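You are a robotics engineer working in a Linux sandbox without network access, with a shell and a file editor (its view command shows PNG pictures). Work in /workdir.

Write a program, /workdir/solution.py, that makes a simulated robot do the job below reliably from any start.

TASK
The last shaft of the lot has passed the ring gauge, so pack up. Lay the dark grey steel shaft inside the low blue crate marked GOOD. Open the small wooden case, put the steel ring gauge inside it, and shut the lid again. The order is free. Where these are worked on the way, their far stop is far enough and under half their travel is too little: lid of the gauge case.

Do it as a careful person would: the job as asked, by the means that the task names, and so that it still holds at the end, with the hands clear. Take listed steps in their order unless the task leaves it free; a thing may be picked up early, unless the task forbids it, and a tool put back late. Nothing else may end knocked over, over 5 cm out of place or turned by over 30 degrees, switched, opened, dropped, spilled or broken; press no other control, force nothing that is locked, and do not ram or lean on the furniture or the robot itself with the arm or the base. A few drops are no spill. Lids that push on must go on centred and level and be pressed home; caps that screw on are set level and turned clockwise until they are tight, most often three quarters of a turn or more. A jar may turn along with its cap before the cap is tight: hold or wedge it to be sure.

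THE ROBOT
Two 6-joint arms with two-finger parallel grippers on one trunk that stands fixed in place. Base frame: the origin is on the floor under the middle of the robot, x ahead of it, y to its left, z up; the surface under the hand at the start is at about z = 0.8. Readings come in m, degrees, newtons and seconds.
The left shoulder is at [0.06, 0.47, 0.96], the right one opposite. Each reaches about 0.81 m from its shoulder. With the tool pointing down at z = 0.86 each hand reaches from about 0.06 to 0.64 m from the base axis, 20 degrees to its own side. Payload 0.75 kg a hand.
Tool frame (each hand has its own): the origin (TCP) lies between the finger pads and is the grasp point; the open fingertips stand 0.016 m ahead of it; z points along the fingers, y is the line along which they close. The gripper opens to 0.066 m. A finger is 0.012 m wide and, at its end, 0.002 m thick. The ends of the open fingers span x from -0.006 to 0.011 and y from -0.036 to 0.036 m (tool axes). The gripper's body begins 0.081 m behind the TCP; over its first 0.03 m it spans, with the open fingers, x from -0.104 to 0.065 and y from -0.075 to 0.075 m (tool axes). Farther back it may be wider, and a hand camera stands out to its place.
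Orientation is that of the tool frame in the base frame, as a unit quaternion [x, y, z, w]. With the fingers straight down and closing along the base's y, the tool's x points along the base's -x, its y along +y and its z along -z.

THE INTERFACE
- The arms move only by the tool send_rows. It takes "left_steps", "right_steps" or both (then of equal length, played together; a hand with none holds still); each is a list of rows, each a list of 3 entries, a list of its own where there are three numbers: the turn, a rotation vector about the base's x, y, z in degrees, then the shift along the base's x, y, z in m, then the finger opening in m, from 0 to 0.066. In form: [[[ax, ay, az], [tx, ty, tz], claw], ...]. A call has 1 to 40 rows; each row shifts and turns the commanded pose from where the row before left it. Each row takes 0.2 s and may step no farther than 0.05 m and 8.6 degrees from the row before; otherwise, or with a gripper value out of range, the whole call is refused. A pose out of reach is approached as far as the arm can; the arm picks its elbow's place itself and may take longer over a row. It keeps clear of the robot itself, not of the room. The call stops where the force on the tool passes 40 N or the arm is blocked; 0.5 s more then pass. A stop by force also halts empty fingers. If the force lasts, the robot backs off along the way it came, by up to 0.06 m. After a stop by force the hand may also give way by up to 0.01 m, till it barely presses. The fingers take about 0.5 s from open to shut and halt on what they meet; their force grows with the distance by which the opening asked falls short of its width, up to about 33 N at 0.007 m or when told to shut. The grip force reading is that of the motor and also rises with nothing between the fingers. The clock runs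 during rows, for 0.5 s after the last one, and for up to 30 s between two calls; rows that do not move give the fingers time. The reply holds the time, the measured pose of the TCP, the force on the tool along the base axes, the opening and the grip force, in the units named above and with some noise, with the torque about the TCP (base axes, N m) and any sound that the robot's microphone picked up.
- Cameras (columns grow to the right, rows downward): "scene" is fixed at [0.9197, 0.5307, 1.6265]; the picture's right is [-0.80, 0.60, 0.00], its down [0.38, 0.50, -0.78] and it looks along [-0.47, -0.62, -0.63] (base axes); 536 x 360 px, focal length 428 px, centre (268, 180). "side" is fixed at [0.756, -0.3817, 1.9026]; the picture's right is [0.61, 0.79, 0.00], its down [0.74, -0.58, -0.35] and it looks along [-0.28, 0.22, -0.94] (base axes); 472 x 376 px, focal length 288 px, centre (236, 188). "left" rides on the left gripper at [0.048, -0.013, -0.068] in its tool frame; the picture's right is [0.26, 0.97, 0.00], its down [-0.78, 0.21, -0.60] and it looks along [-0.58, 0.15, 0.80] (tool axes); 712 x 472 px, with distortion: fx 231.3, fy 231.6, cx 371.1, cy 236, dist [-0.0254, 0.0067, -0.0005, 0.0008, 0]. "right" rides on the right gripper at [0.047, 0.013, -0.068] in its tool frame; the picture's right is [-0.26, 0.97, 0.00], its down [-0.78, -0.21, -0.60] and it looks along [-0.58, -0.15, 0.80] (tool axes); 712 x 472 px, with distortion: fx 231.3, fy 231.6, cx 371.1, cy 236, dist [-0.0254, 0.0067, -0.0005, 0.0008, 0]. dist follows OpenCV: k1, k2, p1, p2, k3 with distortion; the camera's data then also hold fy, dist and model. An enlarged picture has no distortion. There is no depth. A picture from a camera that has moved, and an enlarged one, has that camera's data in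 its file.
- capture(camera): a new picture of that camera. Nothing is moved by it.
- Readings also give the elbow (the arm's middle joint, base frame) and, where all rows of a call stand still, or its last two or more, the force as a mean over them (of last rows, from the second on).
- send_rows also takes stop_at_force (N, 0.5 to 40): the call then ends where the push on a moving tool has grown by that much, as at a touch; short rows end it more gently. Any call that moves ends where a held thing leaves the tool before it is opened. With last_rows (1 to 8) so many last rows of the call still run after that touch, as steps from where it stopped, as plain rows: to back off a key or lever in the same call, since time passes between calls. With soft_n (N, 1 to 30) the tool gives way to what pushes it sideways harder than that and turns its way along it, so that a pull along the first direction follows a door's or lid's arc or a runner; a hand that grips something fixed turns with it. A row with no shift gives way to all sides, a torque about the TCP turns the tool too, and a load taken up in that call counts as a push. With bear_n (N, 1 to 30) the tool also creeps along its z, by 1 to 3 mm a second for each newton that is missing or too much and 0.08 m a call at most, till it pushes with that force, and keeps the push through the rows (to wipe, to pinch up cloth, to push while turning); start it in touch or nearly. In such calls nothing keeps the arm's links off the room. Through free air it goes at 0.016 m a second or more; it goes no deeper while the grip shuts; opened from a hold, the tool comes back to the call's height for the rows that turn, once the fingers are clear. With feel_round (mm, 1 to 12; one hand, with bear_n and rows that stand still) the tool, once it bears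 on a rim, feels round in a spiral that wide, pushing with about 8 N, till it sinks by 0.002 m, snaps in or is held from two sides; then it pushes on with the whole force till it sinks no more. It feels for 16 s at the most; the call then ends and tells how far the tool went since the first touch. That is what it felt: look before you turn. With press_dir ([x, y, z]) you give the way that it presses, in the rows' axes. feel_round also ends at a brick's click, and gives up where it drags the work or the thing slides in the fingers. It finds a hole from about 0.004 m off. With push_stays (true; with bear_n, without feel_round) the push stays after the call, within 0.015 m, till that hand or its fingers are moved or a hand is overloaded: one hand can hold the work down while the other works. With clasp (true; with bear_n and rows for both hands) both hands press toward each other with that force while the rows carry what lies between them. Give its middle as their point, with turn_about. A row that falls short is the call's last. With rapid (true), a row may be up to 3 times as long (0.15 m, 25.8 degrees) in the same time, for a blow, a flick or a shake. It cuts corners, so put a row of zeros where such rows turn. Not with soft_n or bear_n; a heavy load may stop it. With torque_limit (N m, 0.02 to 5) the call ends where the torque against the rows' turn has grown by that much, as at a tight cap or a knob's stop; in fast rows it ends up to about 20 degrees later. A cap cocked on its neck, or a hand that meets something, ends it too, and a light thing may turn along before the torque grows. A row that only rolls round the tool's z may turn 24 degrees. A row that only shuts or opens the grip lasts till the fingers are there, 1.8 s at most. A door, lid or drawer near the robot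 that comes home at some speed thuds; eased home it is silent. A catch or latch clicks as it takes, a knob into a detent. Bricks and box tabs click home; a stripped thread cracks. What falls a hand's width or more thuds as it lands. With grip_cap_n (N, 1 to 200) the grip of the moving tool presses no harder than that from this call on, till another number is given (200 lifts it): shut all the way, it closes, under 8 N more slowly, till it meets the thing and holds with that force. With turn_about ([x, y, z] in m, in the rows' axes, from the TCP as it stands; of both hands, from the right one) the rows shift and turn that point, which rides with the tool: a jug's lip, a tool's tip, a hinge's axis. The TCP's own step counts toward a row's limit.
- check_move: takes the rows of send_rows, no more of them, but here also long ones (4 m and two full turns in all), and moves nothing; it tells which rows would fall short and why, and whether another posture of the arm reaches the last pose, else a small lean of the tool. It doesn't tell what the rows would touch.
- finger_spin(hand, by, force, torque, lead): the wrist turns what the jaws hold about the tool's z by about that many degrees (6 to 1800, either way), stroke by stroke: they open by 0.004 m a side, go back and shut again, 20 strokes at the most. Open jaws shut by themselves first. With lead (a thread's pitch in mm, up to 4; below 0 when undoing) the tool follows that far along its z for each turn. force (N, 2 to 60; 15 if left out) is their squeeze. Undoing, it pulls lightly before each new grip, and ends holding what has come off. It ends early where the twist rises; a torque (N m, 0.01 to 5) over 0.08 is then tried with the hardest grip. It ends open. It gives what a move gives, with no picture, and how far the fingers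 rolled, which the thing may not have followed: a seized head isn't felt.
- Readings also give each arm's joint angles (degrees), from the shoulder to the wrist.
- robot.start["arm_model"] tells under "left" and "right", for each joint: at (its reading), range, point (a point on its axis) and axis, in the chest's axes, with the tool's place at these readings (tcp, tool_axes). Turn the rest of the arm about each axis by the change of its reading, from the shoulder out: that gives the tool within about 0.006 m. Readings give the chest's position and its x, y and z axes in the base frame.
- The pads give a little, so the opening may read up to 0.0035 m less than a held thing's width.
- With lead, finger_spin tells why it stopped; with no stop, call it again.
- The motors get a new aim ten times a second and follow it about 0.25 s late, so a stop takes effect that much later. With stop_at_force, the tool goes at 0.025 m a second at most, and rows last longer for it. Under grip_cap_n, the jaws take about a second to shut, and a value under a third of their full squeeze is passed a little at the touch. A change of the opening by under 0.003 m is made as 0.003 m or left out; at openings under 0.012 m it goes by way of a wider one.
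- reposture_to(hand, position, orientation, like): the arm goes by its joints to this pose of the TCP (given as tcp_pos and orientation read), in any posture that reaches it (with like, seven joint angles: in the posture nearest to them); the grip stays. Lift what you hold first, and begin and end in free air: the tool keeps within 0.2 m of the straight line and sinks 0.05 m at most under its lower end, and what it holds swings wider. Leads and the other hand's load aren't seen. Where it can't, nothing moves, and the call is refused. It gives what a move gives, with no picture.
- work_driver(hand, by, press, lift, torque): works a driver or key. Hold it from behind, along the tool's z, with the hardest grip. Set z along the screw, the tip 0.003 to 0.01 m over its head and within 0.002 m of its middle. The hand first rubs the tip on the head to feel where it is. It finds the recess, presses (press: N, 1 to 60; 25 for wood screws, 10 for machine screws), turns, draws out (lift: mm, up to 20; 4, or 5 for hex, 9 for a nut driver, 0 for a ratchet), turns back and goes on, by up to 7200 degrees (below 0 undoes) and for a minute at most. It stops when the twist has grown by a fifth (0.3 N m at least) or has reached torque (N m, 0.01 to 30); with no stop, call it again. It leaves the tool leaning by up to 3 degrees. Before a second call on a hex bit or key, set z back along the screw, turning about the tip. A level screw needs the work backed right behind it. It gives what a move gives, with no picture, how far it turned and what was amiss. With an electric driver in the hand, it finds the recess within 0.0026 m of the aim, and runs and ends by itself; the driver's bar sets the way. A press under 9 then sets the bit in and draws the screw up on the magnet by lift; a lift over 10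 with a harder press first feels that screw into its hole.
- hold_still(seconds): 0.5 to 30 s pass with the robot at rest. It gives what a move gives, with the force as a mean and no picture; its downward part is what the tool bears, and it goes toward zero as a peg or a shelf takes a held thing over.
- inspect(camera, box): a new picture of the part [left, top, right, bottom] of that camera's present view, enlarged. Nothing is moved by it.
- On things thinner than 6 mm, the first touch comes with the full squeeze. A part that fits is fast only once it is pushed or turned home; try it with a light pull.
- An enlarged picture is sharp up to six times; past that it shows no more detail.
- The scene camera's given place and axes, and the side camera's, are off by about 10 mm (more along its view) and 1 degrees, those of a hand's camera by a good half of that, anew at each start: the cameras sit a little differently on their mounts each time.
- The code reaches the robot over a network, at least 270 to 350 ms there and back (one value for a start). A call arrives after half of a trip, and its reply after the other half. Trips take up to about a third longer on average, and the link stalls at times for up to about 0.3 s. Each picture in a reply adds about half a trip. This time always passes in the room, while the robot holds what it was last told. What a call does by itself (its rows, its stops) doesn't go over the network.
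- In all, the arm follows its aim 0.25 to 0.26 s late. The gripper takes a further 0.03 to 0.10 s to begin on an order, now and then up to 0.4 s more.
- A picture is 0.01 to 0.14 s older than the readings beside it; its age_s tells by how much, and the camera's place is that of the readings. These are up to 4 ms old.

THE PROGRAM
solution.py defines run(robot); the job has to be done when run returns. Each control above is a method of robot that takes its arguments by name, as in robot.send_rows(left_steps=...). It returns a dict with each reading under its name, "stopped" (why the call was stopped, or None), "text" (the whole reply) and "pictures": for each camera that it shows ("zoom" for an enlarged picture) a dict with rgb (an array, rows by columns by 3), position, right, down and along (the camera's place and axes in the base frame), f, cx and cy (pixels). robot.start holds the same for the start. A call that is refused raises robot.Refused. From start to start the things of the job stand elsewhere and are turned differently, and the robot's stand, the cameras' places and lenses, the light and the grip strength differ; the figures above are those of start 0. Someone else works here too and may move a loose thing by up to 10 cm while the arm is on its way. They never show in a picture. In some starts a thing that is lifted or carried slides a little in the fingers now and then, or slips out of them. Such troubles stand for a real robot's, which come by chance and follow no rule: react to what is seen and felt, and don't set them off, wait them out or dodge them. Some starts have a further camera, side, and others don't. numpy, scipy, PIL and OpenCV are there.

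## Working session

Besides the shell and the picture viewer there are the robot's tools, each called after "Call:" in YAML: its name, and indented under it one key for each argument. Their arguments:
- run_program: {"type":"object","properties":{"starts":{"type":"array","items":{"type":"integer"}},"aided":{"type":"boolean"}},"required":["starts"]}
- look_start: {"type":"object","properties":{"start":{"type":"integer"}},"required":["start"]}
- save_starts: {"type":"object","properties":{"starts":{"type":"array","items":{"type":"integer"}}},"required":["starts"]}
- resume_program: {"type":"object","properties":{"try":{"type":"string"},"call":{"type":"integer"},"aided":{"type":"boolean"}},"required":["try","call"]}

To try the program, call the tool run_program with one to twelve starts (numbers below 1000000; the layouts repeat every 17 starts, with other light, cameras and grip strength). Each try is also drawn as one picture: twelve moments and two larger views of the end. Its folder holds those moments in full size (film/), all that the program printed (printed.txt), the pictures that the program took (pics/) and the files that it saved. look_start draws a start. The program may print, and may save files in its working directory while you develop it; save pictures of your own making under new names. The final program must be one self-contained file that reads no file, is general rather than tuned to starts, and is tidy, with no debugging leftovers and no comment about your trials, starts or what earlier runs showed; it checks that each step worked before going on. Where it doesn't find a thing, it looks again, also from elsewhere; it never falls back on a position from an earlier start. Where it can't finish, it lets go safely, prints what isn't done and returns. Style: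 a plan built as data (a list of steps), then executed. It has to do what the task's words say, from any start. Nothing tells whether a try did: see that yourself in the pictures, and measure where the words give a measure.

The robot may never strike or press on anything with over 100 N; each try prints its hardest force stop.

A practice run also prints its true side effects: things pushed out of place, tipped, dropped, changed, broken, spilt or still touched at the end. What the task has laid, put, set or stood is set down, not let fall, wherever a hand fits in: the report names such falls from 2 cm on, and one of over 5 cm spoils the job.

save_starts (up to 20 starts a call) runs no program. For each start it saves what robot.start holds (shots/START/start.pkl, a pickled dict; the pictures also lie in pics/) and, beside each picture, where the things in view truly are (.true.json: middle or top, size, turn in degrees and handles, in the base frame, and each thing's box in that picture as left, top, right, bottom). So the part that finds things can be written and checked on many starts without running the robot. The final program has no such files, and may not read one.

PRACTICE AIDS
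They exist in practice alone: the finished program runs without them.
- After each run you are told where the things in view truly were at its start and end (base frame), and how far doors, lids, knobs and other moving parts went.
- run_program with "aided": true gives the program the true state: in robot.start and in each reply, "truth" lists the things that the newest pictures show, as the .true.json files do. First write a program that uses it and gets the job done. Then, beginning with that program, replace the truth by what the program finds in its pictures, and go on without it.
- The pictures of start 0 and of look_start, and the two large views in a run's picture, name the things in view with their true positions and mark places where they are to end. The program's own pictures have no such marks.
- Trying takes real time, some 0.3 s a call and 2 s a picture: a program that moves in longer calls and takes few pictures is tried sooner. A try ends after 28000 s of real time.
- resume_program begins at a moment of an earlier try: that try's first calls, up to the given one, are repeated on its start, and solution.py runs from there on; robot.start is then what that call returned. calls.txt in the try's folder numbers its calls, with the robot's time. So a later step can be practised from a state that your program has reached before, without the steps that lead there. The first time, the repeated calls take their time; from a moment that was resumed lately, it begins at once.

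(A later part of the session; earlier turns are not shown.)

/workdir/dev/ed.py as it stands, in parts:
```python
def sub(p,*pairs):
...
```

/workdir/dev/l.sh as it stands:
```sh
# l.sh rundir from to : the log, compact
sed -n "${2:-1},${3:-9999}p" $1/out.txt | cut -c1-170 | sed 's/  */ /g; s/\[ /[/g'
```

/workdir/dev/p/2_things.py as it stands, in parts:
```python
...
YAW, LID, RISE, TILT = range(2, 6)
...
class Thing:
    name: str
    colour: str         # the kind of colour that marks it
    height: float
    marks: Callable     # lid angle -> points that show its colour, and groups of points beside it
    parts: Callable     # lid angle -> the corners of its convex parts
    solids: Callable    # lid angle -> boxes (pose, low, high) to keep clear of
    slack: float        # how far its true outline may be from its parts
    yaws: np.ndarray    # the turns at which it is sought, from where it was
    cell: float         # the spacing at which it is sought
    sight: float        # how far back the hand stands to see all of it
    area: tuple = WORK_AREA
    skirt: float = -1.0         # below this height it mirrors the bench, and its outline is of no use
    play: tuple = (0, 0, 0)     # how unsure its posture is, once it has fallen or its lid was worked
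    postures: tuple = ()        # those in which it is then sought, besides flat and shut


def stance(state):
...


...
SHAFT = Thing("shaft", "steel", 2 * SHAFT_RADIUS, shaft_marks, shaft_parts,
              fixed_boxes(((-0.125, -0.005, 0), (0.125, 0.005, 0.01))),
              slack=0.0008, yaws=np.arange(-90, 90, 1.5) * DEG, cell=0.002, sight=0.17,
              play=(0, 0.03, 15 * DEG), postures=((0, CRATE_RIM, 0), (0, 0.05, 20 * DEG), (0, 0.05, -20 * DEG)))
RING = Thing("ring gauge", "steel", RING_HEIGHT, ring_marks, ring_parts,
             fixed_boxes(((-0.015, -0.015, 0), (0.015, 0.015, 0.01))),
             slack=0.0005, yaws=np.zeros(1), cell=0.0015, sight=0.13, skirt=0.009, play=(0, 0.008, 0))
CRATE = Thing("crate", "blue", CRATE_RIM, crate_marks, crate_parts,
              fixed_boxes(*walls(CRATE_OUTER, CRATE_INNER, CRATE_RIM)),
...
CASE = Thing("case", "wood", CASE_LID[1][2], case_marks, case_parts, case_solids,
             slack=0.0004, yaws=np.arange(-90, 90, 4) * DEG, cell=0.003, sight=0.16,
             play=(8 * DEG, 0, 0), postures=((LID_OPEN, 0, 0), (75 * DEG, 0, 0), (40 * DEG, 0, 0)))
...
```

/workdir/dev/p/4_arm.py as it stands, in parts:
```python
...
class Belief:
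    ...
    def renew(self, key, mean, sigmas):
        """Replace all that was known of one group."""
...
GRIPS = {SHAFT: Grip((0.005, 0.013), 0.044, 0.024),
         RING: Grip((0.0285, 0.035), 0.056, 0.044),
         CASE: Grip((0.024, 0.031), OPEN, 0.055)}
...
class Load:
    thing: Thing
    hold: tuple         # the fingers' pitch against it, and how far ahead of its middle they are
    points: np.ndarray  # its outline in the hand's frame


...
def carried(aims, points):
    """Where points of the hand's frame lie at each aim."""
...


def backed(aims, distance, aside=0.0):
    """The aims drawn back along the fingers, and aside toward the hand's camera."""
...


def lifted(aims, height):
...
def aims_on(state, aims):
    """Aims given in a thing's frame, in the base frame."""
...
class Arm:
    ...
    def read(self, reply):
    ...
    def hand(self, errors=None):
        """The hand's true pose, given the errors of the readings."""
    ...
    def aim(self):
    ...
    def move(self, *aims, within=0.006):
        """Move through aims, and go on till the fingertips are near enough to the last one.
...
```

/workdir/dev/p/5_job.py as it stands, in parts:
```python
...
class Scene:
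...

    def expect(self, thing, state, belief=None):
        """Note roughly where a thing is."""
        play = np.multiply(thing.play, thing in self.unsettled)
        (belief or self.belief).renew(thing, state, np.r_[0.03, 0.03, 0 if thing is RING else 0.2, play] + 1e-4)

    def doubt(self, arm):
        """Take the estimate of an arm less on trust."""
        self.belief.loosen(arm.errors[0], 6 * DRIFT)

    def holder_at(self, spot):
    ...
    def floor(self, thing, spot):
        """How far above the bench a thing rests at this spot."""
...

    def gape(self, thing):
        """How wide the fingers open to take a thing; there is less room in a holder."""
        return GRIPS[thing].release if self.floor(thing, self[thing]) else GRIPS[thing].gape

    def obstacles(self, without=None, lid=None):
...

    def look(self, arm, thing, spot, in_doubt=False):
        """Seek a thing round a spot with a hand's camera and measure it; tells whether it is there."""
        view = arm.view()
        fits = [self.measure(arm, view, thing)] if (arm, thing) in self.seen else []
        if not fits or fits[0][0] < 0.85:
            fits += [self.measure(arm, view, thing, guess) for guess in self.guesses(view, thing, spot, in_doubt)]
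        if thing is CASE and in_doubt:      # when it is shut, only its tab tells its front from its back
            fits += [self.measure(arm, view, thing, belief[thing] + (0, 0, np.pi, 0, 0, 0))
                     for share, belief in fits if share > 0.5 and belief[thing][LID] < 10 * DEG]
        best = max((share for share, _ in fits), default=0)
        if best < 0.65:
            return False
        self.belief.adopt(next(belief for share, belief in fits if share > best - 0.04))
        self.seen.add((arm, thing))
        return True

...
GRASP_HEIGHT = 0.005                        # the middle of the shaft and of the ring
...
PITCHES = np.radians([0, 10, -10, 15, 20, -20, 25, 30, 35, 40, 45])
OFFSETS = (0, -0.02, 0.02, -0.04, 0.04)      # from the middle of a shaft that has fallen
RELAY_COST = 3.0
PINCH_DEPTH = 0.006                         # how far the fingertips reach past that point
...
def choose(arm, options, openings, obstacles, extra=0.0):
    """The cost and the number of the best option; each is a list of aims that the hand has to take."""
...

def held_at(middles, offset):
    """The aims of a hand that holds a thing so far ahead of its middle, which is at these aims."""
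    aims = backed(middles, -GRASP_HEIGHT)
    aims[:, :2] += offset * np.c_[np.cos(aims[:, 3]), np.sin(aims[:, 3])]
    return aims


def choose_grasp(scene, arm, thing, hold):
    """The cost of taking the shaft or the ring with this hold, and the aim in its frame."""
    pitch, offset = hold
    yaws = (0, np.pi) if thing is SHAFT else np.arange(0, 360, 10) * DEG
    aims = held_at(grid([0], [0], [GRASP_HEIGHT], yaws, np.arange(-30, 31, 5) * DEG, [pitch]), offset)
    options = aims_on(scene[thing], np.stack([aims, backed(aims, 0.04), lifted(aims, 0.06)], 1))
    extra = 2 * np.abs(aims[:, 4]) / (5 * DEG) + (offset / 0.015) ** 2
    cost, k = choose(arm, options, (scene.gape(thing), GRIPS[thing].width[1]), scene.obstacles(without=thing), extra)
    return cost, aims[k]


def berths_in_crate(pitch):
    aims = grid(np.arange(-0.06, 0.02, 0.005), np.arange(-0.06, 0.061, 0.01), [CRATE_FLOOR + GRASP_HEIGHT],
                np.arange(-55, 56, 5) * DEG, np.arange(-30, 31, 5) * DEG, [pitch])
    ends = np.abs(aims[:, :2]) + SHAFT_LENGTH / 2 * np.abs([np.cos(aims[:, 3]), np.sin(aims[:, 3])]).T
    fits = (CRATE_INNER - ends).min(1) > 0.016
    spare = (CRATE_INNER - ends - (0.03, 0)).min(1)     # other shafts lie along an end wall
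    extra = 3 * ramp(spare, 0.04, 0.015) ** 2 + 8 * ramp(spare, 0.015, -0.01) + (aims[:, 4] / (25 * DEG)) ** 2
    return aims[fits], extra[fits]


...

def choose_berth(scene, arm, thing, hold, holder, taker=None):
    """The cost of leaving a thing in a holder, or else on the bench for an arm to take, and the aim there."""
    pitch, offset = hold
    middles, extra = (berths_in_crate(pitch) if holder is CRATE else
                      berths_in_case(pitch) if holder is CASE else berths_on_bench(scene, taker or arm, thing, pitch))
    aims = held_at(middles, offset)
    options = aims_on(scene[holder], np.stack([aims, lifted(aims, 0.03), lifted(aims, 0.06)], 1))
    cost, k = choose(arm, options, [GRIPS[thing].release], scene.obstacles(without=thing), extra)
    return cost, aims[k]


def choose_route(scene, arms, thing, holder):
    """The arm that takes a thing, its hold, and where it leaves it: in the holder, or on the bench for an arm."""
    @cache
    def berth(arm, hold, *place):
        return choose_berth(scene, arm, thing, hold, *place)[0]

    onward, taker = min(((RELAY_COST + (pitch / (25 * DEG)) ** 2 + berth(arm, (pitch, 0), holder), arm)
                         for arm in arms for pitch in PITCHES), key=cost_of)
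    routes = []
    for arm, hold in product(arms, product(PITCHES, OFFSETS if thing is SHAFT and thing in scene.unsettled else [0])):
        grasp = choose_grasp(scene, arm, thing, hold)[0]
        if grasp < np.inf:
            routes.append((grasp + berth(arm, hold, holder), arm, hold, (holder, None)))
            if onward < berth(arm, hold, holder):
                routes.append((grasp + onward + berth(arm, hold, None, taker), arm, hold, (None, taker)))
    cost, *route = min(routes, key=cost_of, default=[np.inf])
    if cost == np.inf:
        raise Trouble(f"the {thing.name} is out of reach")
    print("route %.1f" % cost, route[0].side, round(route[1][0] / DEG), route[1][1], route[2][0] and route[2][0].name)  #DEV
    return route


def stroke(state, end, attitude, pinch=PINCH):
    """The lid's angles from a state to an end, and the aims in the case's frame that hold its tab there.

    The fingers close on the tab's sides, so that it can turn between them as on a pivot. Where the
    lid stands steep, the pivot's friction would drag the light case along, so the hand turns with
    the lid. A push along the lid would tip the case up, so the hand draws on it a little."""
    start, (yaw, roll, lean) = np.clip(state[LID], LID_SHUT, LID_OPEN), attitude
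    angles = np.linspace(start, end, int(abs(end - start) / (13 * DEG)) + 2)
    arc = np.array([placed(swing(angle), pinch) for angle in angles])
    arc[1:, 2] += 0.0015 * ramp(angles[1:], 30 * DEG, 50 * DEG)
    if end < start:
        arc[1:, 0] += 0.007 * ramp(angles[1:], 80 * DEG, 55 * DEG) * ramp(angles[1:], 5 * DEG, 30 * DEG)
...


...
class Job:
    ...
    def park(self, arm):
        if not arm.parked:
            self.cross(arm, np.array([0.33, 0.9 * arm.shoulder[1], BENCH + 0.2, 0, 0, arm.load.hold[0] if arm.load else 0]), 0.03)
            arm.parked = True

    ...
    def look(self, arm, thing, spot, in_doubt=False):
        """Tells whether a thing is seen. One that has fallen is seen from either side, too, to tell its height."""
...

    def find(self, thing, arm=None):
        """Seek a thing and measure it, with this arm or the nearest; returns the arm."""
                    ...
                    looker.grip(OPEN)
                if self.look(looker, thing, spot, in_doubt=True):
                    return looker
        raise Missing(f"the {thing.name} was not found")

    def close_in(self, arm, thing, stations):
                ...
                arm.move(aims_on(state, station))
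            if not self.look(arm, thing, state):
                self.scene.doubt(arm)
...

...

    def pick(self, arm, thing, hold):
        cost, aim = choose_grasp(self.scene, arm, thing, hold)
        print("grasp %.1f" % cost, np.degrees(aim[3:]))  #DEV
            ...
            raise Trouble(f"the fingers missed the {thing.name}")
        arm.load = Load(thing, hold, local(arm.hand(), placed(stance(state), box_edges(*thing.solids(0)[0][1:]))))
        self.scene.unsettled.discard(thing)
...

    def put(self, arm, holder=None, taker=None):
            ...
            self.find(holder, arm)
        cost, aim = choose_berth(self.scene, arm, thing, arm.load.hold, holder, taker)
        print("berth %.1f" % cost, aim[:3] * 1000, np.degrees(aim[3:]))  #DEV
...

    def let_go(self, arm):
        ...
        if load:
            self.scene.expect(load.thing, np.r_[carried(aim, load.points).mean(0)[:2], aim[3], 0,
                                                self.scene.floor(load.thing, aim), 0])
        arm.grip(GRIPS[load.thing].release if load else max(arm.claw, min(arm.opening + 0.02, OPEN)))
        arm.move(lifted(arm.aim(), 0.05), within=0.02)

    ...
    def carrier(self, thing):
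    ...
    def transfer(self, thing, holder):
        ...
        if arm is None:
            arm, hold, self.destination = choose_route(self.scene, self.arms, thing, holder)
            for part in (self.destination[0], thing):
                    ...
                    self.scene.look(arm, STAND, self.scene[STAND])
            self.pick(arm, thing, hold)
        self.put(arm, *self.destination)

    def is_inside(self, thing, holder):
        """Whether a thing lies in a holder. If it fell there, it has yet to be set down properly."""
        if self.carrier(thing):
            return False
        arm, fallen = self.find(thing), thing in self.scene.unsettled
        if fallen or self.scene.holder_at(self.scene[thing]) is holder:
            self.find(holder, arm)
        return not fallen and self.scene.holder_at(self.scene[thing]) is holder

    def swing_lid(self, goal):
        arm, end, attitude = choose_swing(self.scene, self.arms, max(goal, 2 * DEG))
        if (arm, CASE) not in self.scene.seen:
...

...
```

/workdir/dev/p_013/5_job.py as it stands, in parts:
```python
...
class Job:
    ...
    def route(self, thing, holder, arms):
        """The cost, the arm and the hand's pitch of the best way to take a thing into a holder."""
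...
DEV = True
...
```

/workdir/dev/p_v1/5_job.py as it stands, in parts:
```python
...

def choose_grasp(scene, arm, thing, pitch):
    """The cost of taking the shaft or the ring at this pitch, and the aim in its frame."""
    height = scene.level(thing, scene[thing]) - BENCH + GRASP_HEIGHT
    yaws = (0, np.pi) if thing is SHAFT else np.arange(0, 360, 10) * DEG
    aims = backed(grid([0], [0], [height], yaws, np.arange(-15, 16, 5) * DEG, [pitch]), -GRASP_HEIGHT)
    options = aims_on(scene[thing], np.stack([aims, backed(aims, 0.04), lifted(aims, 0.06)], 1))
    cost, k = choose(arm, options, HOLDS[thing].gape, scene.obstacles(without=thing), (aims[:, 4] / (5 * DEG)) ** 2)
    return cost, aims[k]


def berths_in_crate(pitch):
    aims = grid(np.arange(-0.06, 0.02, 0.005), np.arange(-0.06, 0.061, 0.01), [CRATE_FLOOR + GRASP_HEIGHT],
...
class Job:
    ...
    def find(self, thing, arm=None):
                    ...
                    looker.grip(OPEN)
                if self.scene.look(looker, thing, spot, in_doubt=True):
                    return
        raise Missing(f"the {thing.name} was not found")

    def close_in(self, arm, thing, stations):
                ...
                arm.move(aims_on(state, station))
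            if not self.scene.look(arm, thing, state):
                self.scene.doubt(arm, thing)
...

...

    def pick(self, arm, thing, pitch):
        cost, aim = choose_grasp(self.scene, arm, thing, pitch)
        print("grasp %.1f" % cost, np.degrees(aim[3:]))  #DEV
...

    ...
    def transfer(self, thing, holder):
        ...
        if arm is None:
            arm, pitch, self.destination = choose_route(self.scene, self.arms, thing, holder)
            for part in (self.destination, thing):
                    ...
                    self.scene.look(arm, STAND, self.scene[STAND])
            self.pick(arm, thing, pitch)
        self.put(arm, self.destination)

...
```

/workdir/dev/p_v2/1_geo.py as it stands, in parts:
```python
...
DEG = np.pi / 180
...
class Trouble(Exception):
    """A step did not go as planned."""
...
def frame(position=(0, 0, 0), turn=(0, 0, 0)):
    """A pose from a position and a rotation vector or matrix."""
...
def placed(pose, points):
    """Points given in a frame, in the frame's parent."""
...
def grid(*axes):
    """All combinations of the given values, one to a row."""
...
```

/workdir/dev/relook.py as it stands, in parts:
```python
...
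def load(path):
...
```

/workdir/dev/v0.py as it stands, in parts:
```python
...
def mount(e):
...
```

```bash
cd /workdir; bash dev/l.sh runs/028_start206 176 300 | grep -v "search\|free" | head -90; echo; n=$(grep -n "INJECT dropped" runs/028_start207/out.txt | head -1 | cut -d: -f1); bash dev/l.sh runs/028_start207 $n $((n+85)) | grep -v search
```

```text
 t294 c97 r -> [684 -368 860 | -43 5 35] e [0.8 -2.8 -6.2] F [30 10 -2] op 24.0 
 t295 c98 r -> [684 -368 860 | -43 5 35] e [-0.4 0.9 0.9] F [30 9 -3] op 24.0 
M#37_1 r shaft stay 1.00 at [700.8 -356. ] yaw -43.7 z 818.6 tilt -0.8 off [-3.2 6. ] 0.3 truez 819 dz -0.2
 t298 c100 r -> [708 -365 831 | -44 5 34] e [-2. -2. 4.7] F [-32 -10 0] op 24.0 
M#38_1 r shaft stay 1.00 at [700.8 -356. ] yaw -43.7 off [-3.2 6. ] 0.3 dz -0.4
 t300 c102 r -> [717 -355 835 | -44 5 35] e [-0.1 0.7 0.3] F [-35 -12 0] op 24.0 
M#39_1 r shaft stay 1.00 at [700.8 -356.1] yaw -43.7 z 818.7 tilt -0.8 off [-3.2 5.9] 0.3 truez 819 dz 0.0
 t303 c104 r -> [697 -376 835 | -44 5 35] e [0.2 -1.6 -5.5] F [32 11 -5] op 24.0 
M#40_1 r shaft stay 0.95 at [700.3 -355.6] yaw -43.7 z 818.7 tilt -0.9 off [-4.7 4.4] 0.3 truez 819 dz -1.3
 t306 c106 r -> [717 -371 832 | -44 5 34] e [-2.5 2.3 5.6] F [-33 -11 0] op 24.0 
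 t308 c107 r -> [717 -371 814 | -44 5 34] e [3.1 -1.6 4.1] F [-13 -3 3] op 24.0 G 
 INHAND teel shaft [28. -0.9 3.3] at [706. -360. 819.] [0.812, 0.826] t 309.3
 grip r (0,) op 9.0 gf 32.9 F [-33 -9 0] [719 -373 818 | -44 5 34] 
 INHAND teel shaft [30.5 -0.3 6. ] at [703. -360. 830.] [0.811, 0.85] t 310.8
 t311 c109 r -> [719 -373 848 | -44 5 34] e [-3. -0.9 -15.8] F [-5 -1 -10] op 9.0 
berth 7.1 [-23.7 16.2 15.5] [50. -30. 35.]
 MOVED teel shaft [703. -360. 830.] -> [729. -348. 819.] yaw -44.0 -18.0 t 316.1
 t316 c110 r -> [591 -296 915 | 50 -30 35] e [71.8 -40.6 8.2] F [-4 -1 -1] op 0.0 STOP stopped in row 16 (right hand): the held thing left the tool; the commanded p
lay the shaft in the crate: the shaft slipped out of the fingers
 grip r (0.024,) op 24.0 gf 0.0 F [3 1 -3] [663 -337 925 | -1 -10 34] 
 t319 c112 r -> [663 -337 975 | -1 -10 34] e [2.3 -0.3 7.3] F [-3 -2 -9] op 24.0 
 t323 c113 r -> [591 -380 963 | 43 0 8] e [0.4 0.6 8.2] F [25 4 7] op 24.0 
 grip r (0.066,) op 65.9 gf 0.1 F [-5 -1 -2] [591 -380 970 | 43 0 9] 
 t330 c116 r -> [607 -335 970 | 43 0 9] e [-1.7 1.5 -2.3] F [-33 -6 -11] op 65.9 
M#42_1 r shaft stay 0.92 at [717.9 -338.5] yaw -17.6 z 814.5 tilt 1.0 off [-11.1 9.5] 0.4 truez 819 dz 0.5
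 t333 c118 r -> [577 -424 970 | 43 0 9] e [3.5 0.9 -2.8] F [29 1 6] op 65.9 
M#43_1 r shaft stay 1.00 at [718.6 -338.5] yaw -16.6 z 812.7 tilt -0.6 off [-10.4 9.5] 1.4 truez 819 dz -1.0
 t337 c120 r -> [550 -361 990 | 13 0 8] e [-1.6 1.3 1.4] F [20 5 3] op 65.9 
route 16.5 right 35 0 crate
grasp 10.5 [0. 0. 35.]
 grip r (0.024,) op 23.7 gf 0.0 F [-8 -1 -2] [549 -360 996 | 12 -1 9] 
 t370 c123 r -> [695 -331 851 | -17 0 35] e [-0.6 -1. -2.9] F [7 2 6] op 23.7 
M#45_1 r shaft stay 0.98 at [719.6 -339.1] yaw -16.4 z 816.2 tilt -0.8 off [-9.4 8.9] 1.6 truez 819 dz -0.6
 t372 c125 r -> [700 -311 847 | -16 -0 34] e [1.4 0.8 -1.1] F [-29 -11 0] op 23.7 
M#46_1 r shaft stay 1.00 at [720. -339.1] yaw -16.5 z 816.8 tilt -0.7 off [-9. 8.9] 1.5 truez 819 dz -1.1
 t375 c127 r -> [689 -350 847 | -16 -0 34] e [-1.2 -1.4 -6.2] F [28 8 -3] op 23.7 
 t376 c128 r -> [689 -350 847 | -16 -0 34] e [-0.6 0.4 -2.4] F [13 3 -6] op 23.7 
M#47_1 r shaft stay 1.00 at [719.8 -338.9] yaw -16.4 z 816.8 tilt -0.6 off [-9.2 9.1] 1.6 truez 819 dz 0.7
 t379 c130 r -> [712 -337 829 | -16 0 34] e [0.6 0.3 8.3] F [-29 -10 0] op 23.7 
 t380 c131 r -> [712 -337 829 | -16 0 34] e [1.5 1.6 3.1] F [-15 -5 3] op 23.7 
M#48_1 r shaft stay 1.00 at [719.9 -339. ] yaw -16.5 z 816.8 tilt -0.6 off [-9.1 9. ] 1.5 truez 819 dz -0.7
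 t383 c133 r -> [718 -318 831 | -16 0 35] e [-2.2 -0.7 -3.5] F [-30 -10 1] op 23.7 
M#49_1 r shaft stay 1.00 at [720. -339.] yaw -16.5 z 816.8 tilt -0.6 off [-9. 9.] 1.5 truez 819 dz -0.6
 MOVED teel shaft [729. -348. 819.] -> [726. -360. 819.] yaw -18.0 -17.0 t 385.2
 t385 c135 r -> [709 -350 831 | -16 0 35] e [0.4 -2.5 -5.2] F [31 9 -5] op 23.7 
M#50_1 r shaft stay 0.00 at [720. -339.] yaw -16.5 z 816.8 tilt -0.6 off [-6. 21.] 0.5 truez 819 dz 0.2
 t389 c137 r -> [729 -352 831 | -16 0 34] e [-0.9 -0.6 6.7] F [-33 -8 0] op 23.7 
 t391 c138 r -> [729 -352 813 | -16 0 34] e [0.6 1.5 4.3] F [17 4 -1] op 23.7 G STOP stopped in row 3 (right hand): the force on the tool changed by as much as was ask
 INHAND teel shaft [14.2 -1.4 14.1] at [727. -358. 819.] [0.813, 0.826] t 392.5
 grip r (0,) op 9.0 gf 33.1 F [-2 0 1] [730 -350 818 | -16 0 34] 
 t394 c140 r -> [730 -350 848 | -16 0 34] e [2.3 0.9 4.2] F [10 2 -9] op 9.0 
berth 6.1 [-26.7 -19.5 15.3] [40. -25. 35.]
 t397 c141 r -> [587 -333 915 | 41 -25 35] e [139. -15.8 -4.8] F [-35 -9 -7] op 9.0 STOP stopped in row 7 (right hand): the force on the tool passed its limit at 4
lay the shaft in the crate: the right hand did not get there (stopped in row 7 (right hand): the force on the tool passed its limit at 40 N (the readings are from after t
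 t399 c142 r -> [726 -349 931 | -13 -1 33] e [2.1 0.3 4.3] F [-37 -9 -8] op 9.0 
 t403 c143 r -> [551 -360 990 | 13 0 8] e [4. 0.9 0.7] F [25 5 3] op 9.0 
berth 6.1 [-26.7 -19.5 15.3] [40. -25. 35.]
 INHAND teel shaft [17.2 -0. 14.9] at [585. -351. 917.] [0.906, 0.929] t 409.3
 t409 c145 r -> [587 -331 915 | 41 -25 35] e [-2.7 -1.8 2.7] F [3 2 6] op 9.0 
M#52_1 r crate stay 0.91 at [773.7 -307.4] yaw 1.1 off [-6.3 12.6] 1.1 dz 1.8
 t415 c147 r -> [747 -327 845 | 41 -25 35] e [-0.9 0.1 -5. ] F [-1 -2 4] op 9.0 
 t416 c148 r -> [747 -327 834 | 41 -25 35] e [-1.1 2.2 2.9] F [8 2 5] op 9.0 
 t419 c149 r -> [747 -327 816 | 41 -25 35] e [-0.5 -0.2 5.4] F [-7 -1 0] op 9.0 G STOP stopped in row 3 (right hand): the force on the tool changed by as much as was 
 grip r (0.024,) op 24.0 gf 0.1 F [-17 -4 -3] [749 -329 826 | 41 -25 36] 
 t422 c151 r -> [749 -329 876 | 41 -25 36] e [0.5 2.2 -1.4] F [5 0 -9] op 24.0 
 t426 c152 r -> [587 -363 949 | 11 0 8] e [2.7 -1. 7.9] F [24 4 2] op 24.0 
 grip r (0.066,) op 65.9 gf 0.1 F [-14 -4 -8] [589 -364 957 | 11 -1 8] 
 t432 c155 r -> [551 -358 990 | 13 0 8] e [-1.1 0.7 4.2] F [19 3 3] op 65.9 
M#54_1 r crate stay 0.99 at [774.4 -306.8] yaw 1.0 off [-5.6 13.2] 1.0 dz -1.2
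STEP open the case
 t437 c157 r -> [330 -423 1000 | 0 0 0] e [1.7 1.9 4.9] F [14 3 3] op 65.9 
 t443 c158 l -> [308 66 960 | -120 0 0] e [-2.1 -1.5 -3. ] F [3 -4 6] op 65.9 
swing 3.4 left [-0. 104.] [0. 0. -4.]
 grip l (0.066,) op 65.9 gf 0.2 F [4 -7 1] [301 60 954 | -120 -0 1] 
INJECT move case [-17.7 -54.3 -49.4 0. 0. 0. ]
 t455 c161 l -> [361 -28 867 | -12 0 -4] e [-0.3 7.6 2.4] F [6 -8 6] op 65.9 
M#56_1 l case stay 0.10 at [300.2 -13.2] yaw -10.1 lid -0.0 off [-27.8 -50.2] -3.1 truelid -0.0 dz 0.8
open the case: the case has been moved
 grip l (0.066,) op 65.9 gf 0.0 F [-11 18 -5] [363 -18 866 | -11 2 -3] 
 t460 c164 l -> [363 -18 916 | -11 2 -3] e [-8.9 15.1 -9.3] F [-1 2 -9] op 65.9 
 t466 c165 l -> [341 58 959 | -118 0 4] e [1.7 -3.6 9. ] F [16 -22 5] op 65.9 
swing 3.4 left [-0. 104.] [0. 0. -4.]
 grip l (0.066,) op 65.9 gf 0.1 F [-3 4 -5] [343 55 968 | -118 -2 6] 
 t477 c168 l -> [387 28 867 | -9 0 -4] e [-0.7 2.9 -0.1] F [6 -8 5] op 65.9 
M#58_1 l case stay 1.00 at [329.2 38.5] yaw -8.2 lid -0.0 off [1.2 1.5] -1.2 truelid -0.0 dz 0.9
 t480 c170 l -> [386 30 837 | -8 0 -4] e [-1.6 0.5 -1.7] F [7 -9 5] op 65.9 
M#59_1 l case stay 1.00 at [329.6 38.8] yaw -8.3 lid -0.0 off [1.6 1.8] -1.3 truelid -0.0 dz -0.0
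 t482 c172 l -> [385 31 817 | -8 0 -4] e [0.2 -0.4 4. ] F [4 -7 6] op 65.9 
 t484 c173 l -> [385 31 817 | -8 0 -4] e [-0.2 -0.9 -0.5] F [-17 22 1] op 65.9 

INJECT dropped at [0.5267, -0.3441, 1.0062]
 MOVED teel shaft [529. -332. 936.] -> [488. -382. 805.] yaw 133.0 113.0 t 106.9
 t107 c33 r -> [562 -396 990 | 8 0 8] e [-24. 58.7 2.1] F [-10 -3 -6] op 0.0 STOP the held thing left the tool
lay the shaft in the crate: the shaft slipped out of the fingers
 grip r (0.024,) op 24.1 gf 0.1 F [-5 -2 -6] [539 -338 994 | -42 27 24] 
 t110 c35 r -> [539 -338 1044 | -42 27 24] e [0.1 0.1 2.7] F [2 0 -8] op 24.1 
 t116 c36 r -> [540 -331 971 | 46 0 4] e [1.3 1.2 -9.1] F [18 4 4] op 24.1 
 grip r (0.066,) op 65.7 gf 0.0 F [-5 -1 -8] [541 -330 962 | 46 1 3] 
M#12_1 r shaft free 0.09 at [524.7 -332.5] yaw -34.3 z 785.3 tilt -13.8 off [36.7 49.5] 32.7 truez 805 dz 0.1
M#12_2 r shaft free 1.00 at [487.1 -377.7] yaw -67.3 z 781.7 tilt -10.5 off [-0.9 4.3] -0.3 truez 805 dz 0.3
M#12_3 r shaft free 1.00 at [487.1 -377.7] yaw -67.3 z 781.7 tilt -10.5 off [-0.9 4.3] -0.3 truez 805 dz 0.3
M#12_4 r shaft free 1.00 at [492.8 -388. ] yaw -67.2 z 809.2 tilt -5.3 off [4.8 -6. ] -0.2 truez 805 dz 0.8
M#12_5 r shaft free 1.00 at [489.2 -381. ] yaw -67.0 z 798.4 tilt -2.4 off [1.2 1. ] 0.0 truez 805 dz 0.6
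M#12_6 r shaft free 0.84 at [483.5 -366. ] yaw -67.6 z 804.4 tilt -15.9 off [-4.5 16. ] -0.6 truez 805 dz 0.7
 t123 c39 r -> [578 -313 963 | 46 1 3] e [-0.1 0.5 7.2] F [-26 -7 -7] op 65.7 
 t124 c40 r -> [578 -313 963 | 46 1 3] e [0.7 -0.2 -0.1] F [-27 -7 -9] op 65.7 
M#13_1 r shaft stay 0.00 at [487.1 -377.7] yaw -67.3 z 781.7 tilt -10.5 off [-0.9 4.3] -0.3 truez 805 dz -0.0
M#13_2 r shaft free 0.00 at [487.1 -377.7] yaw -67.3 z 781.7 tilt -10.5 off [-0.9 4.3] -0.3 truez 805 dz -0.0
 t128 c42 r -> [503 -344 963 | 46 1 3] e [-0.8 0.2 -3. ] F [20 6 3] op 65.7 
M#14_1 r shaft stay 0.97 at [486.1 -373.9] yaw -66.4 z 778.6 tilt -5.8 off [-1.9 8.1] 0.6 truez 805 dz -0.3
 t132 c44 r -> [559 -394 990 | 9 0 8] e [0.8 0.7 3.7] F [-21 -2 -6] op 65.7 
M#15_1 r crate free 1.00 at [782.1 -363. ] yaw 0.9 off [2.1 7. ] 0.9 dz -0.1
M#15_2 r crate free 1.00 at [782.7 -364.9] yaw 0.8 off [2.7 5.1] 0.8 dz -0.1
lay the shaft in the crate: the shaft is out of reach
 grip r (0.066,) op 65.7 gf 0.1 F [6 0 0] [561 -393 991 | 9 -0 9] 
 t150 c47 r -> [561 -393 1041 | 9 -0 9] e [-0.7 0.5 2.8] F [-23 -4 -10] op 65.7 
 t153 c48 r -> [506 -369 970 | 13 0 0] e [-1.1 1.8 0.9] F [1 0 7] op 65.7 
M#16_1 r shaft free 0.98 at [488.4 -376.4] yaw -66.1 z 795.3 tilt -2.2 off [0.4 5.6] 0.9 truez 805 dz -0.0
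M#16_2 r shaft free 0.97 at [492.9 -387.5] yaw -65.7 z 800.2 tilt -5.5 off [4.9 -5.5] 1.3 truez 805 dz -0.1
M#16_3 r shaft free 1.00 at [489.3 -381.1] yaw -66.0 z 806.4 tilt -2.6 off [1.3 0.9] 1.0 truez 805 dz 0.1
M#16_4 r shaft free 0.80 at [490.4 -399.6] yaw -67.1 z 873.8 tilt 9.0 off [2.4 -17.6] -0.1 truez 805 dz 0.1
M#16_5 r shaft free 0.79 at [487.5 -391.9] yaw -67.5 z 871.9 tilt 14.3 off [-0.5 -9.9] -0.5 truez 805 dz -0.0
M#16_6 r shaft free 1.00 at [491.1 -387.4] yaw -65.6 z 812.4 tilt -8.6 off [3.1 -5.4] 1.4 truez 805 dz 0.4
 t158 c50 r -> [542 -351 971 | 13 0 0] e [0.8 0.3 -1.3] F [-22 -6 -6] op 65.7 
M#17_1 r shaft stay 0.98 at [487.6 -377.4] yaw -66.3 z 796.0 tilt -2.8 off [-0.4 4.6] 0.7 truez 805 dz 0.1
 t161 c52 r -> [468 -384 971 | 13 0 0] e [1.2 -0.3 -2.2] F [19 6 3] op 65.7 
M#18_1 r shaft stay 0.97 at [486.5 -376.5] yaw -66.2 z 795.8 tilt -1.3 off [-1.5 5.5] 0.8 truez 805 dz -0.7
 t165 c54 r -> [555 -396 990 | 8 0 8] e [-0.6 1.2 -1. ] F [-19 -2 -4] op 65.7 
M#19_1 r crate free 1.00 at [780.6 -362.5] yaw 1.0 off [0.6 7.5] 1.0 dz 0.0
M#19_2 r crate free 1.00 at [781. -363.4] yaw 0.9 off [1. 6.6] 0.9 dz 0.0
lay the shaft in the crate: the shaft is out of reach
 grip r (0.066,) op 65.7 gf 0.0 F [1 0 -1] [556 -395 989 | 8 -0 8] 
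 t183 c57 r -> [556 -395 1039 | 8 -0 8] e [-0.5 -0. 1.4] F [-22 -2 -10] op 65.7 
 t186 c58 r -> [502 -363 970 | 42 0 0] e [0. 1.1 -0.6] F [-2 -1 4] op 65.7 
M#20_1 r shaft free 1.00 at [490.3 -387.3] yaw -65.2 z 808.7 tilt -8.8 off [2.3 -5.3] 1.8 truez 805 dz -0.0
M#20_2 r shaft free 1.00 at [490.4 -387.7] yaw -65.2 z 808.8 tilt -8.9 off [2.4 -5.7] 1.8 truez 805 dz -0.0
M#20_3 r shaft free 1.00 at [490.3 -387.6] yaw -65.2 z 808.9 tilt -8.9 off [2.3 -5.6] 1.8 truez 805 dz 0.0
M#20_4 r shaft free 0.87 at [482.2 -377.1] yaw -65.0 z 837.1 tilt -10.7 off [-5.8 4.9] 2.0 truez 805 dz 0.4
M#20_5 r shaft free 0.77 at [488.5 -400.3] yaw -67.3 z 873.1 tilt 11.0 off [0.5 -18.3] -0.3 truez 805 dz -0.0
M#20_6 r shaft free 0.93 at [490. -390.1] yaw -64.6 z 820.3 tilt -14.5 off [2. -8.1] 2.4 truez 805 dz 0.3
 t193 c60 r -> [536 -346 970 | 43 0 0] e [0.1 -0.5 -1.6] F [-21 -6 -7] op 65.7 
M#21_1 r shaft stay 0.98 at [489.4 -384.2] yaw -66.0 z 806.0 tilt -5.3 off [1.4 -2.2] 1.0 truez 805 dz -0.2
 t196 c62 r -> [467 -378 970 | 43 0 0] e [-1. -0.1 0.6] F [19 5 2] op 65.7 
M#22_1 r shaft stay 1.00 at [488.7 -382.1] yaw -66.0 z 804.4 tilt -2.9 off [0.7 -0.1] 1.0 truez 805 dz -0.1
 t200 c64 r -> [555 -396 990 | 9 0 8] e [0.2 1.9 0.3] F [-20 -2 -6] op 65.7 
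M#23_1 r crate free 1.00 at [780.9 -362.4] yaw 1.0 off [0.9 7.6] 1.0 dz 0.1
M#23_2 r crate free 1.00 at [781.5 -363.2] yaw 0.9 off [1.5 6.8] 0.9 dz 0.1
route 7.7 right 35 0 crate
grasp 1.8 [0. 0. 35.]
 grip r (0.044,) op 43.9 gf 0.2 F [14 1 5] [556 -394 988 | 9 -0 8] 
 t238 c67 r -> [479 -360 843 | -66 0 32] e [-2.9 0.8 2.4] F [2 1 6] op 43.9 
M#24_1 r shaft stay 0.90 at [488.9 -381.7] yaw -66.1 z 804.2 tilt -2.0 off [0.9 0.3] 0.9 truez 805 dz -0.2
 t240 c69 r -> [497 -348 844 | -66 -0 33] e [-0.8 -1.8 0.2] F [-14 -8 2] op 43.9 
M#25_1 r shaft stay 0.79 at [488.8 -381.4] yaw -66.1 z 804.1 tilt -1.6 off [0.8 0.6] 0.9 truez 805 dz -0.1
M#25_2 r shaft free 0.91 at [481.7 -388.1] yaw -61.7 z 783.3 tilt 8.5 off [-6.3 -6.1] 5.3 truez 805 dz 0.9
M#25_3 r shaft free 0.89 at [484.6 -394.6] yaw -62.3 z 783.3 tilt 7.1 off [-3.4 -12.6] 4.7 truez 805 dz 0.9
```

```bash
cd /workdir; cat dev/build.sh dev/bi.sh dev/ed.py; grep -l "route .* -\?0.0[24] " runs/*/out.txt | head; grep -h -A14 "route .* -\?0.0[24] " runs/02[0-7]*/out.txt | grep "route\|INHAND" | head -20
```

```text
cd /workdir
if [ "$1" = final ]; then cat dev/p/[0-9]_*.py | grep -v '#DEV' > solution.py; else cat dev/p/[0-9]_*.py dev/tail.py > solution.py; fi
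if [ "$1" = lid ]; then echo 'PLAN = [PLAN[0], PLAN[2], PLAN[4]]; TRIES = 4' >> solution.py; fi
if [ "$1" = shaft ]; then echo 'PLAN = [PLAN[0], PLAN[1]]; TRIES = 3' >> solution.py; fi
python3 -m py_compile solution.py && wc -l solution.py
# bi.sh "ODDS dict" salt [shaft span] [ring span] : dev build with emulated troubles
bash /workdir/dev/build.sh $5 >/dev/null; cat /workdir/dev/inject.py >> /workdir/solution.py
echo "ODDS, SALT, ROWSPAN = $1, ${2:-0}, {'shaf': (${3:-0, 45}), 'ring': (${4:-0, 30})}" >> /workdir/solution.py; tail -1 /workdir/solution.py
def sub(p,*pairs):
    p='/workdir/dev/p/'+p; s=open(p).read()
    for a,b in pairs:
        if isinstance(a,tuple): i=s.index(a[0]); j=s.index(a[1],i); s=s[:i]+b+s[j:]
        else: assert a in s,a; s=s.replace(a,b)
    open(p,'w').write(s)
runs/028_start206/out.txt
```

```bash
cd /workdir; rm -rf dev/p_v3; cp -r dev/p dev/p_v3; cat > /tmp/e1.py <<'EOF'
exec(open('/workdir/dev/ed.py').read())
sub('2_things.py',
 ("slack=0.0005, yaws=np.zeros(1), cell=0.0015, sight=0.13, skirt=0.009, play=(0, 0.008, 0))",
  "slack=0.0005, yaws=np.zeros(1), cell=0.0015, sight=0.13, skirt=0.009,\n             play=(0, 0.008, 0), postures=((0, 0.02, 0),))"),
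 ("# how unsure its posture is, once it has fallen or its lid was worked", "# how unsure its posture is, once it has fallen on something or its lid was worked"),
)
sub('4_arm.py',
 ("    hold: tuple         # the fingers' pitch against it, and how far ahead of its middle they are\n",
  "    pitch: float        # of the fingers against it\n"))
sub('5_job.py',
 (("    def expect(self", "    def doubt("), '''    def expect(self, thing, state, belief=None):
        """Note roughly where a thing is."""
        state = np.r_[state[:RISE], max(state[RISE], self.floor(thing, state)), state[TILT]]
        play = np.multiply(thing.play, thing in self.unsettled and (thing is CASE or self.is_propped(thing, state)))
        (belief or self.belief).renew(thing, state, np.r_[0.03, 0.03, 0 if thing is RING else 0.2, play] + 1e-4)

'''),
 ("    def gape(self, thing):", '''    def is_propped(self, thing, state):
        """Whether a thing in this state lies on something, instead of flat on the floor under it."""
        return state[RISE] > self.floor(thing, state) + 0.005 or abs(state[TILT]) > 3 * DEG

    def gape(self, thing):'''),
 ("OFFSETS = (0, -0.02, 0.02, -0.04, 0.04)      # from the middle of a shaft that has fallen\n", ""),
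 (("def held_at(", "def berths_in_crate"), '''def choose_grasp(scene, arm, thing, pitch):
    """The cost of taking the shaft or the ring by its middle at this pitch, and the aim in its frame."""
    yaws = (0, np.pi) if thing is SHAFT else np.arange(0, 360, 10) * DEG
    aims = backed(grid([0], [0], [GRASP_HEIGHT], yaws, np.arange(-30, 31, 5) * DEG, [pitch]), -GRASP_HEIGHT)
    options = aims_on(scene[thing], np.stack([aims, backed(aims, 0.04), lifted(aims, 0.06)], 1))
    openings = scene.gape(thing), GRIPS[thing].width[1]
    cost, k = choose(arm, options, openings, scene.obstacles(without=thing), 2 * np.abs(aims[:, 4]) / (5 * DEG))
    return cost, aims[k]


'''),
 ("def choose_berth(scene, arm, thing, hold, holder, taker=None):", "def choose_berth(scene, arm, thing, pitch, holder, taker=None):"),
 ("    pitch, offset = hold\n    middles, extra", "    middles, extra"),
 ("    aims = held_at(middles, offset)\n", "    aims = backed(middles, -GRASP_HEIGHT)\n"),
 (("def choose_route(", "def stroke("), '''def choose_route(scene, arms, thing, holder):
    """The arm that takes a thing, its pitch, and where it leaves it: in the holder, or on the bench for an arm."""
    @cache
    def berth(arm, pitch, *place):
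        return choose_berth(scene, arm, thing, pitch, *place)[0]

    onward, taker = min(((RELAY_COST + (pitch / (25 * DEG)) ** 2 + berth(arm, pitch, holder), arm)
                         for arm, pitch in product(arms, PITCHES)), key=cost_of)
    routes = []
    for arm, pitch in product(arms, PITCHES):
        grasp = choose_grasp(scene, arm, thing, pitch)[0]
        if grasp < np.inf:
            routes.append((grasp + berth(arm, pitch, holder), arm, pitch, (holder, None)))
            if onward < berth(arm, pitch, holder):
                routes.append((grasp + onward + berth(arm, pitch, None, taker), arm, pitch, (None, taker)))
    cost, *route = min(routes, key=cost_of, default=[np.inf])
    if cost == np.inf:
        raise Trouble(f"the {thing.name} is out of reach")
    print("route %.1f" % cost, route[0].side, round(route[1] / DEG), route[2][0] and route[2][0].name)  #DEV
    return route


'''),
 ("arm.load.hold[0] if arm.load else 0", "arm.load.pitch if arm.load else 0"),
 (("    def look(self, arm, thing, spot, in_doubt=False):\n        \"\"\"Tells whether a thing is seen.", "    def find("), '''    def look_from_aside(self, arm, thing):
        """See a thing from either side as well, which tells its height."""
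        here, pose = arm.aim(), stance(self.scene[thing])
        distance = np.linalg.norm(placed(arm.hand(), arm.mount[:3, 3]) - pose[:3, 3])
        step = np.r_[0.15 * distance * pose[:3, 1], 0, 0, 0]
        for aside in (here + step, here - step):
            if choose(arm, aside[None, None], [arm.claw], self.scene.obstacles())[0] < np.inf:
                arm.move(aside)
                self.scene.look(arm, thing, self.scene[thing])

'''),
 ("                if self.look(looker, thing, spot, in_doubt=True):\n                    return looker",
  "                if self.scene.look(looker, thing, spot, in_doubt=True):\n                    if self.scene.is_propped(thing, self.scene[thing]):\n                        self.look_from_aside(looker, thing)\n                    return looker"),
 ("            if not self.look(arm, thing, state):", "            if not self.scene.look(arm, thing, state):"),
 ("    def pick(self, arm, thing, hold):\n        cost, aim = choose_grasp(self.scene, arm, thing, hold)", "    def pick(self, arm, thing, pitch):\n        cost, aim = choose_grasp(self.scene, arm, thing, pitch)"),
 ("Load(thing, hold,", "Load(thing, pitch,"),
 ("arm.load.hold, holder, taker", "arm.load.pitch, holder, taker"),
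 ("arm, hold, self.destination = choose_route", "arm, pitch, self.destination = choose_route"),
 ("self.pick(arm, thing, hold)", "self.pick(arm, thing, pitch)"),
 ('''            self.scene.expect(load.thing, np.r_[carried(aim, load.points).mean(0)[:2], aim[3], 0,
                                                self.scene.floor(load.thing, aim), 0])
''', '''            self.scene.expect(load.thing, np.r_[carried(aim, load.points).mean(0)[:2], aim[3], 0, 0, 0])
'''),
 (("    def is_inside(", "    def swing_lid"), '''    def is_inside(self, thing, holder):
        """Whether a thing lies flat on the floor of a holder."""
        if self.carrier(thing):
            return False
        arm = self.find(thing)
        if self.scene.holder_at(self.scene[thing]) is holder:
            self.find(holder, arm)
        state = self.scene[thing]
        return self.scene.holder_at(state) is holder and not self.scene.is_propped(thing, state)

'''),
)
EOF
python3 /tmp/e1.py; grep -n "hold\b" dev/p/*.py; grep -n "hold" dev/t_reach2.py; n=$(grep -n "INJECT dropped" runs/028_start209/out.txt | tail -1 | cut -d: -f1); bash dev/l.sh runs/028_start209 $n $((n+40)) | grep -v search
```

```text
dev/p/5_job.py:230:    """The lid's angles from a state to an end, and the aims in the case's frame that hold its tab there.
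17:        arm,hold,(h,t)=choose_route(S,job.arms,th,ho); c,a=choose_grasp(S,arm,th,hold); c2,a2=choose_berth(S,arm,th,hold,h,t)
18:        o+=' | %s %s p%.0f r%.0f %.1f %s > %s %.1f %s x%.0f'%(th.name[:2],arm.side[0],hold[0]/DEG,a[4]/DEG,c,info(arm,aims_on(S[th],a)),h.name[:2] if h else 'RELAY',c2,info(arm,aims_on(S[h],a2)),a2[0]*1000)
INJECT dropped at [0.4013, 0.0057, 0.9912]
 MOVED ring gauge [349. -145. 818.] -> [385. 56. 822.] yaw -69.0 132.0 t 342.1
 t342 c132 l -> [428 103 959 | -76 0 16] e [-25.5 -96.3 8.3] F [12 -16 1] op 0.0 STOP the held thing left the tool
put the ring gauge in the case: the ring gauge slipped out of the fingers
 grip l (0.044,) op 44.5 gf 0.1 F [9 -12 -1] [402 8 976 | -70 -0 26] 
 t345 c134 l -> [402 8 1026 | -70 -0 26] e [0.8 0.4 9.1] F [-15 16 -11] op 44.5 
 t349 c135 l -> [376 51 927 | -53 0 4] e [-2.1 0.2 0.2] F [6 -10 7] op 44.5 
 grip l (0.066,) op 65.9 gf 0.1 F [-6 6 -5] [373 52 928 | -54 0 4] 
M#37_1 l ring free 0.62 at [421.3 9. ] yaw -69.8 off [36.3 -47. ] dz 0.1
M#37_2 l ring free 0.61 at [387.4 49.3] yaw -69.8 z 813.6 tilt 0.0 off [2.4 -6.7] truez 822 dz -0.4
M#37_3 l ring free 0.61 at [387.4 49.3] yaw -69.8 z 813.6 tilt 0.0 off [2.4 -6.7] truez 822 dz -0.4
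 t358 c138 l -> [330 423 1000 | 0 0 0] e [1.5 -1.3 9. ] F [14 -3 4] op 65.9 
 t366 c140 l -> [382 50 932 | -53 0 8] e [-1.2 -0.6 -5.7] F [4 -6 8] op 65.9 
M#39_1 l ring free 0.62 at [421.6 8.6] yaw -69.8 z 803.6 tilt -0.0 off [36.6 -47.4] truez 822 dz 0.2
M#39_2 l ring free 0.43 at [386.3 50.8] yaw -69.8 z 812.4 tilt 0.0 off [1.3 -5.2] truez 822 dz -0.4
M#39_3 l ring free 0.54 at [384.8 52.1] yaw -69.8 z 815.3 tilt 0.0 off [-0.2 -3.9] truez 822 dz -0.2
 t368 c142 l -> [382 50 932 | -53 0 8] e [1.8 1.7 -3.7] F [16 -22 4] op 65.9 
M#40_1 l ring free 0.63 at [422.1 8.2] yaw -69.8 z 803.0 tilt -0.0 off [37.1 -47.8] truez 822 dz 0.2
M#40_2 l ring free 0.61 at [388. 48.7] yaw -69.8 z 809.1 tilt 0.0 off [3. -7.3] truez 822 dz -0.1
M#40_3 l ring free 0.57 at [383.1 54. ] yaw -69.8 z 815.1 tilt 0.0 off [-1.9 -2. ] truez 822 dz -0.2
 t376 c144 l -> [330 423 1000 | 0 0 0] e [-0.6 -0.1 9.4] F [14 -3 4] op 65.9 
 t378 c145 r -> [300 -437 930 | 8 0 0] e [0.3 -0.5 -1.5] F [2 1 7] op 65.5 
M#41_1 r ring free 0.00 at [405.3 11.6] yaw -69.8 off [20.3 -44.4] dz -0.0
 t383 c147 r -> [294 -226 930 | 46 0 0] e [-1.1 0.4 -1.7] F [-10 -11 -5] op 65.5 
M#42_1 r ring free 0.44 at [391.5 0.4] yaw -69.8 z 806.7 tilt -0.0 off [6.5 -55.6] truez 822 dz -0.1
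M#42_2 r ring free 0.00 at [209.5 -178.5] yaw -69.8 off [-175.5 -234.5] dz -0.0
M#42_3 r ring free 0.00 at [209.5 -178.5] yaw -69.8 off [-175.5 -234.5] dz -0.0
 t388 c149 r -> [289 -22 930 | 63 0 0] e [1.2 0.4 -3. ] F [-10 -22 -4] op 65.5 
M#43_1 r ring free 0.38 at [386.8 2.5] yaw -69.8 z 806.4 tilt 0.0 off [1.8 -53.5] truez 822 dz -0.2
```

```bash
cd /workdir; sed -i 's/hold\[0\]/hold/' dev/t_reach2.py; bash dev/bi.sh "{'noside':.5,'drop shaf':1,'drop ring':1,'move shaf':.3,'move ring':.3,'move case':.3,'shift case':.3,'shift crat':.1}" 2 "5, 40" "2, 22"; python3 -m py_compile solution.py
```

```text
ODDS, SALT, ROWSPAN = {'noside':.5,'drop shaf':1,'drop ring':1,'move shaf':.3,'move ring':.3,'move case':.3,'shift case':.3,'shift crat':.1}, 2, {'shaf': (5, 40), 'ring': (2, 22)}
```

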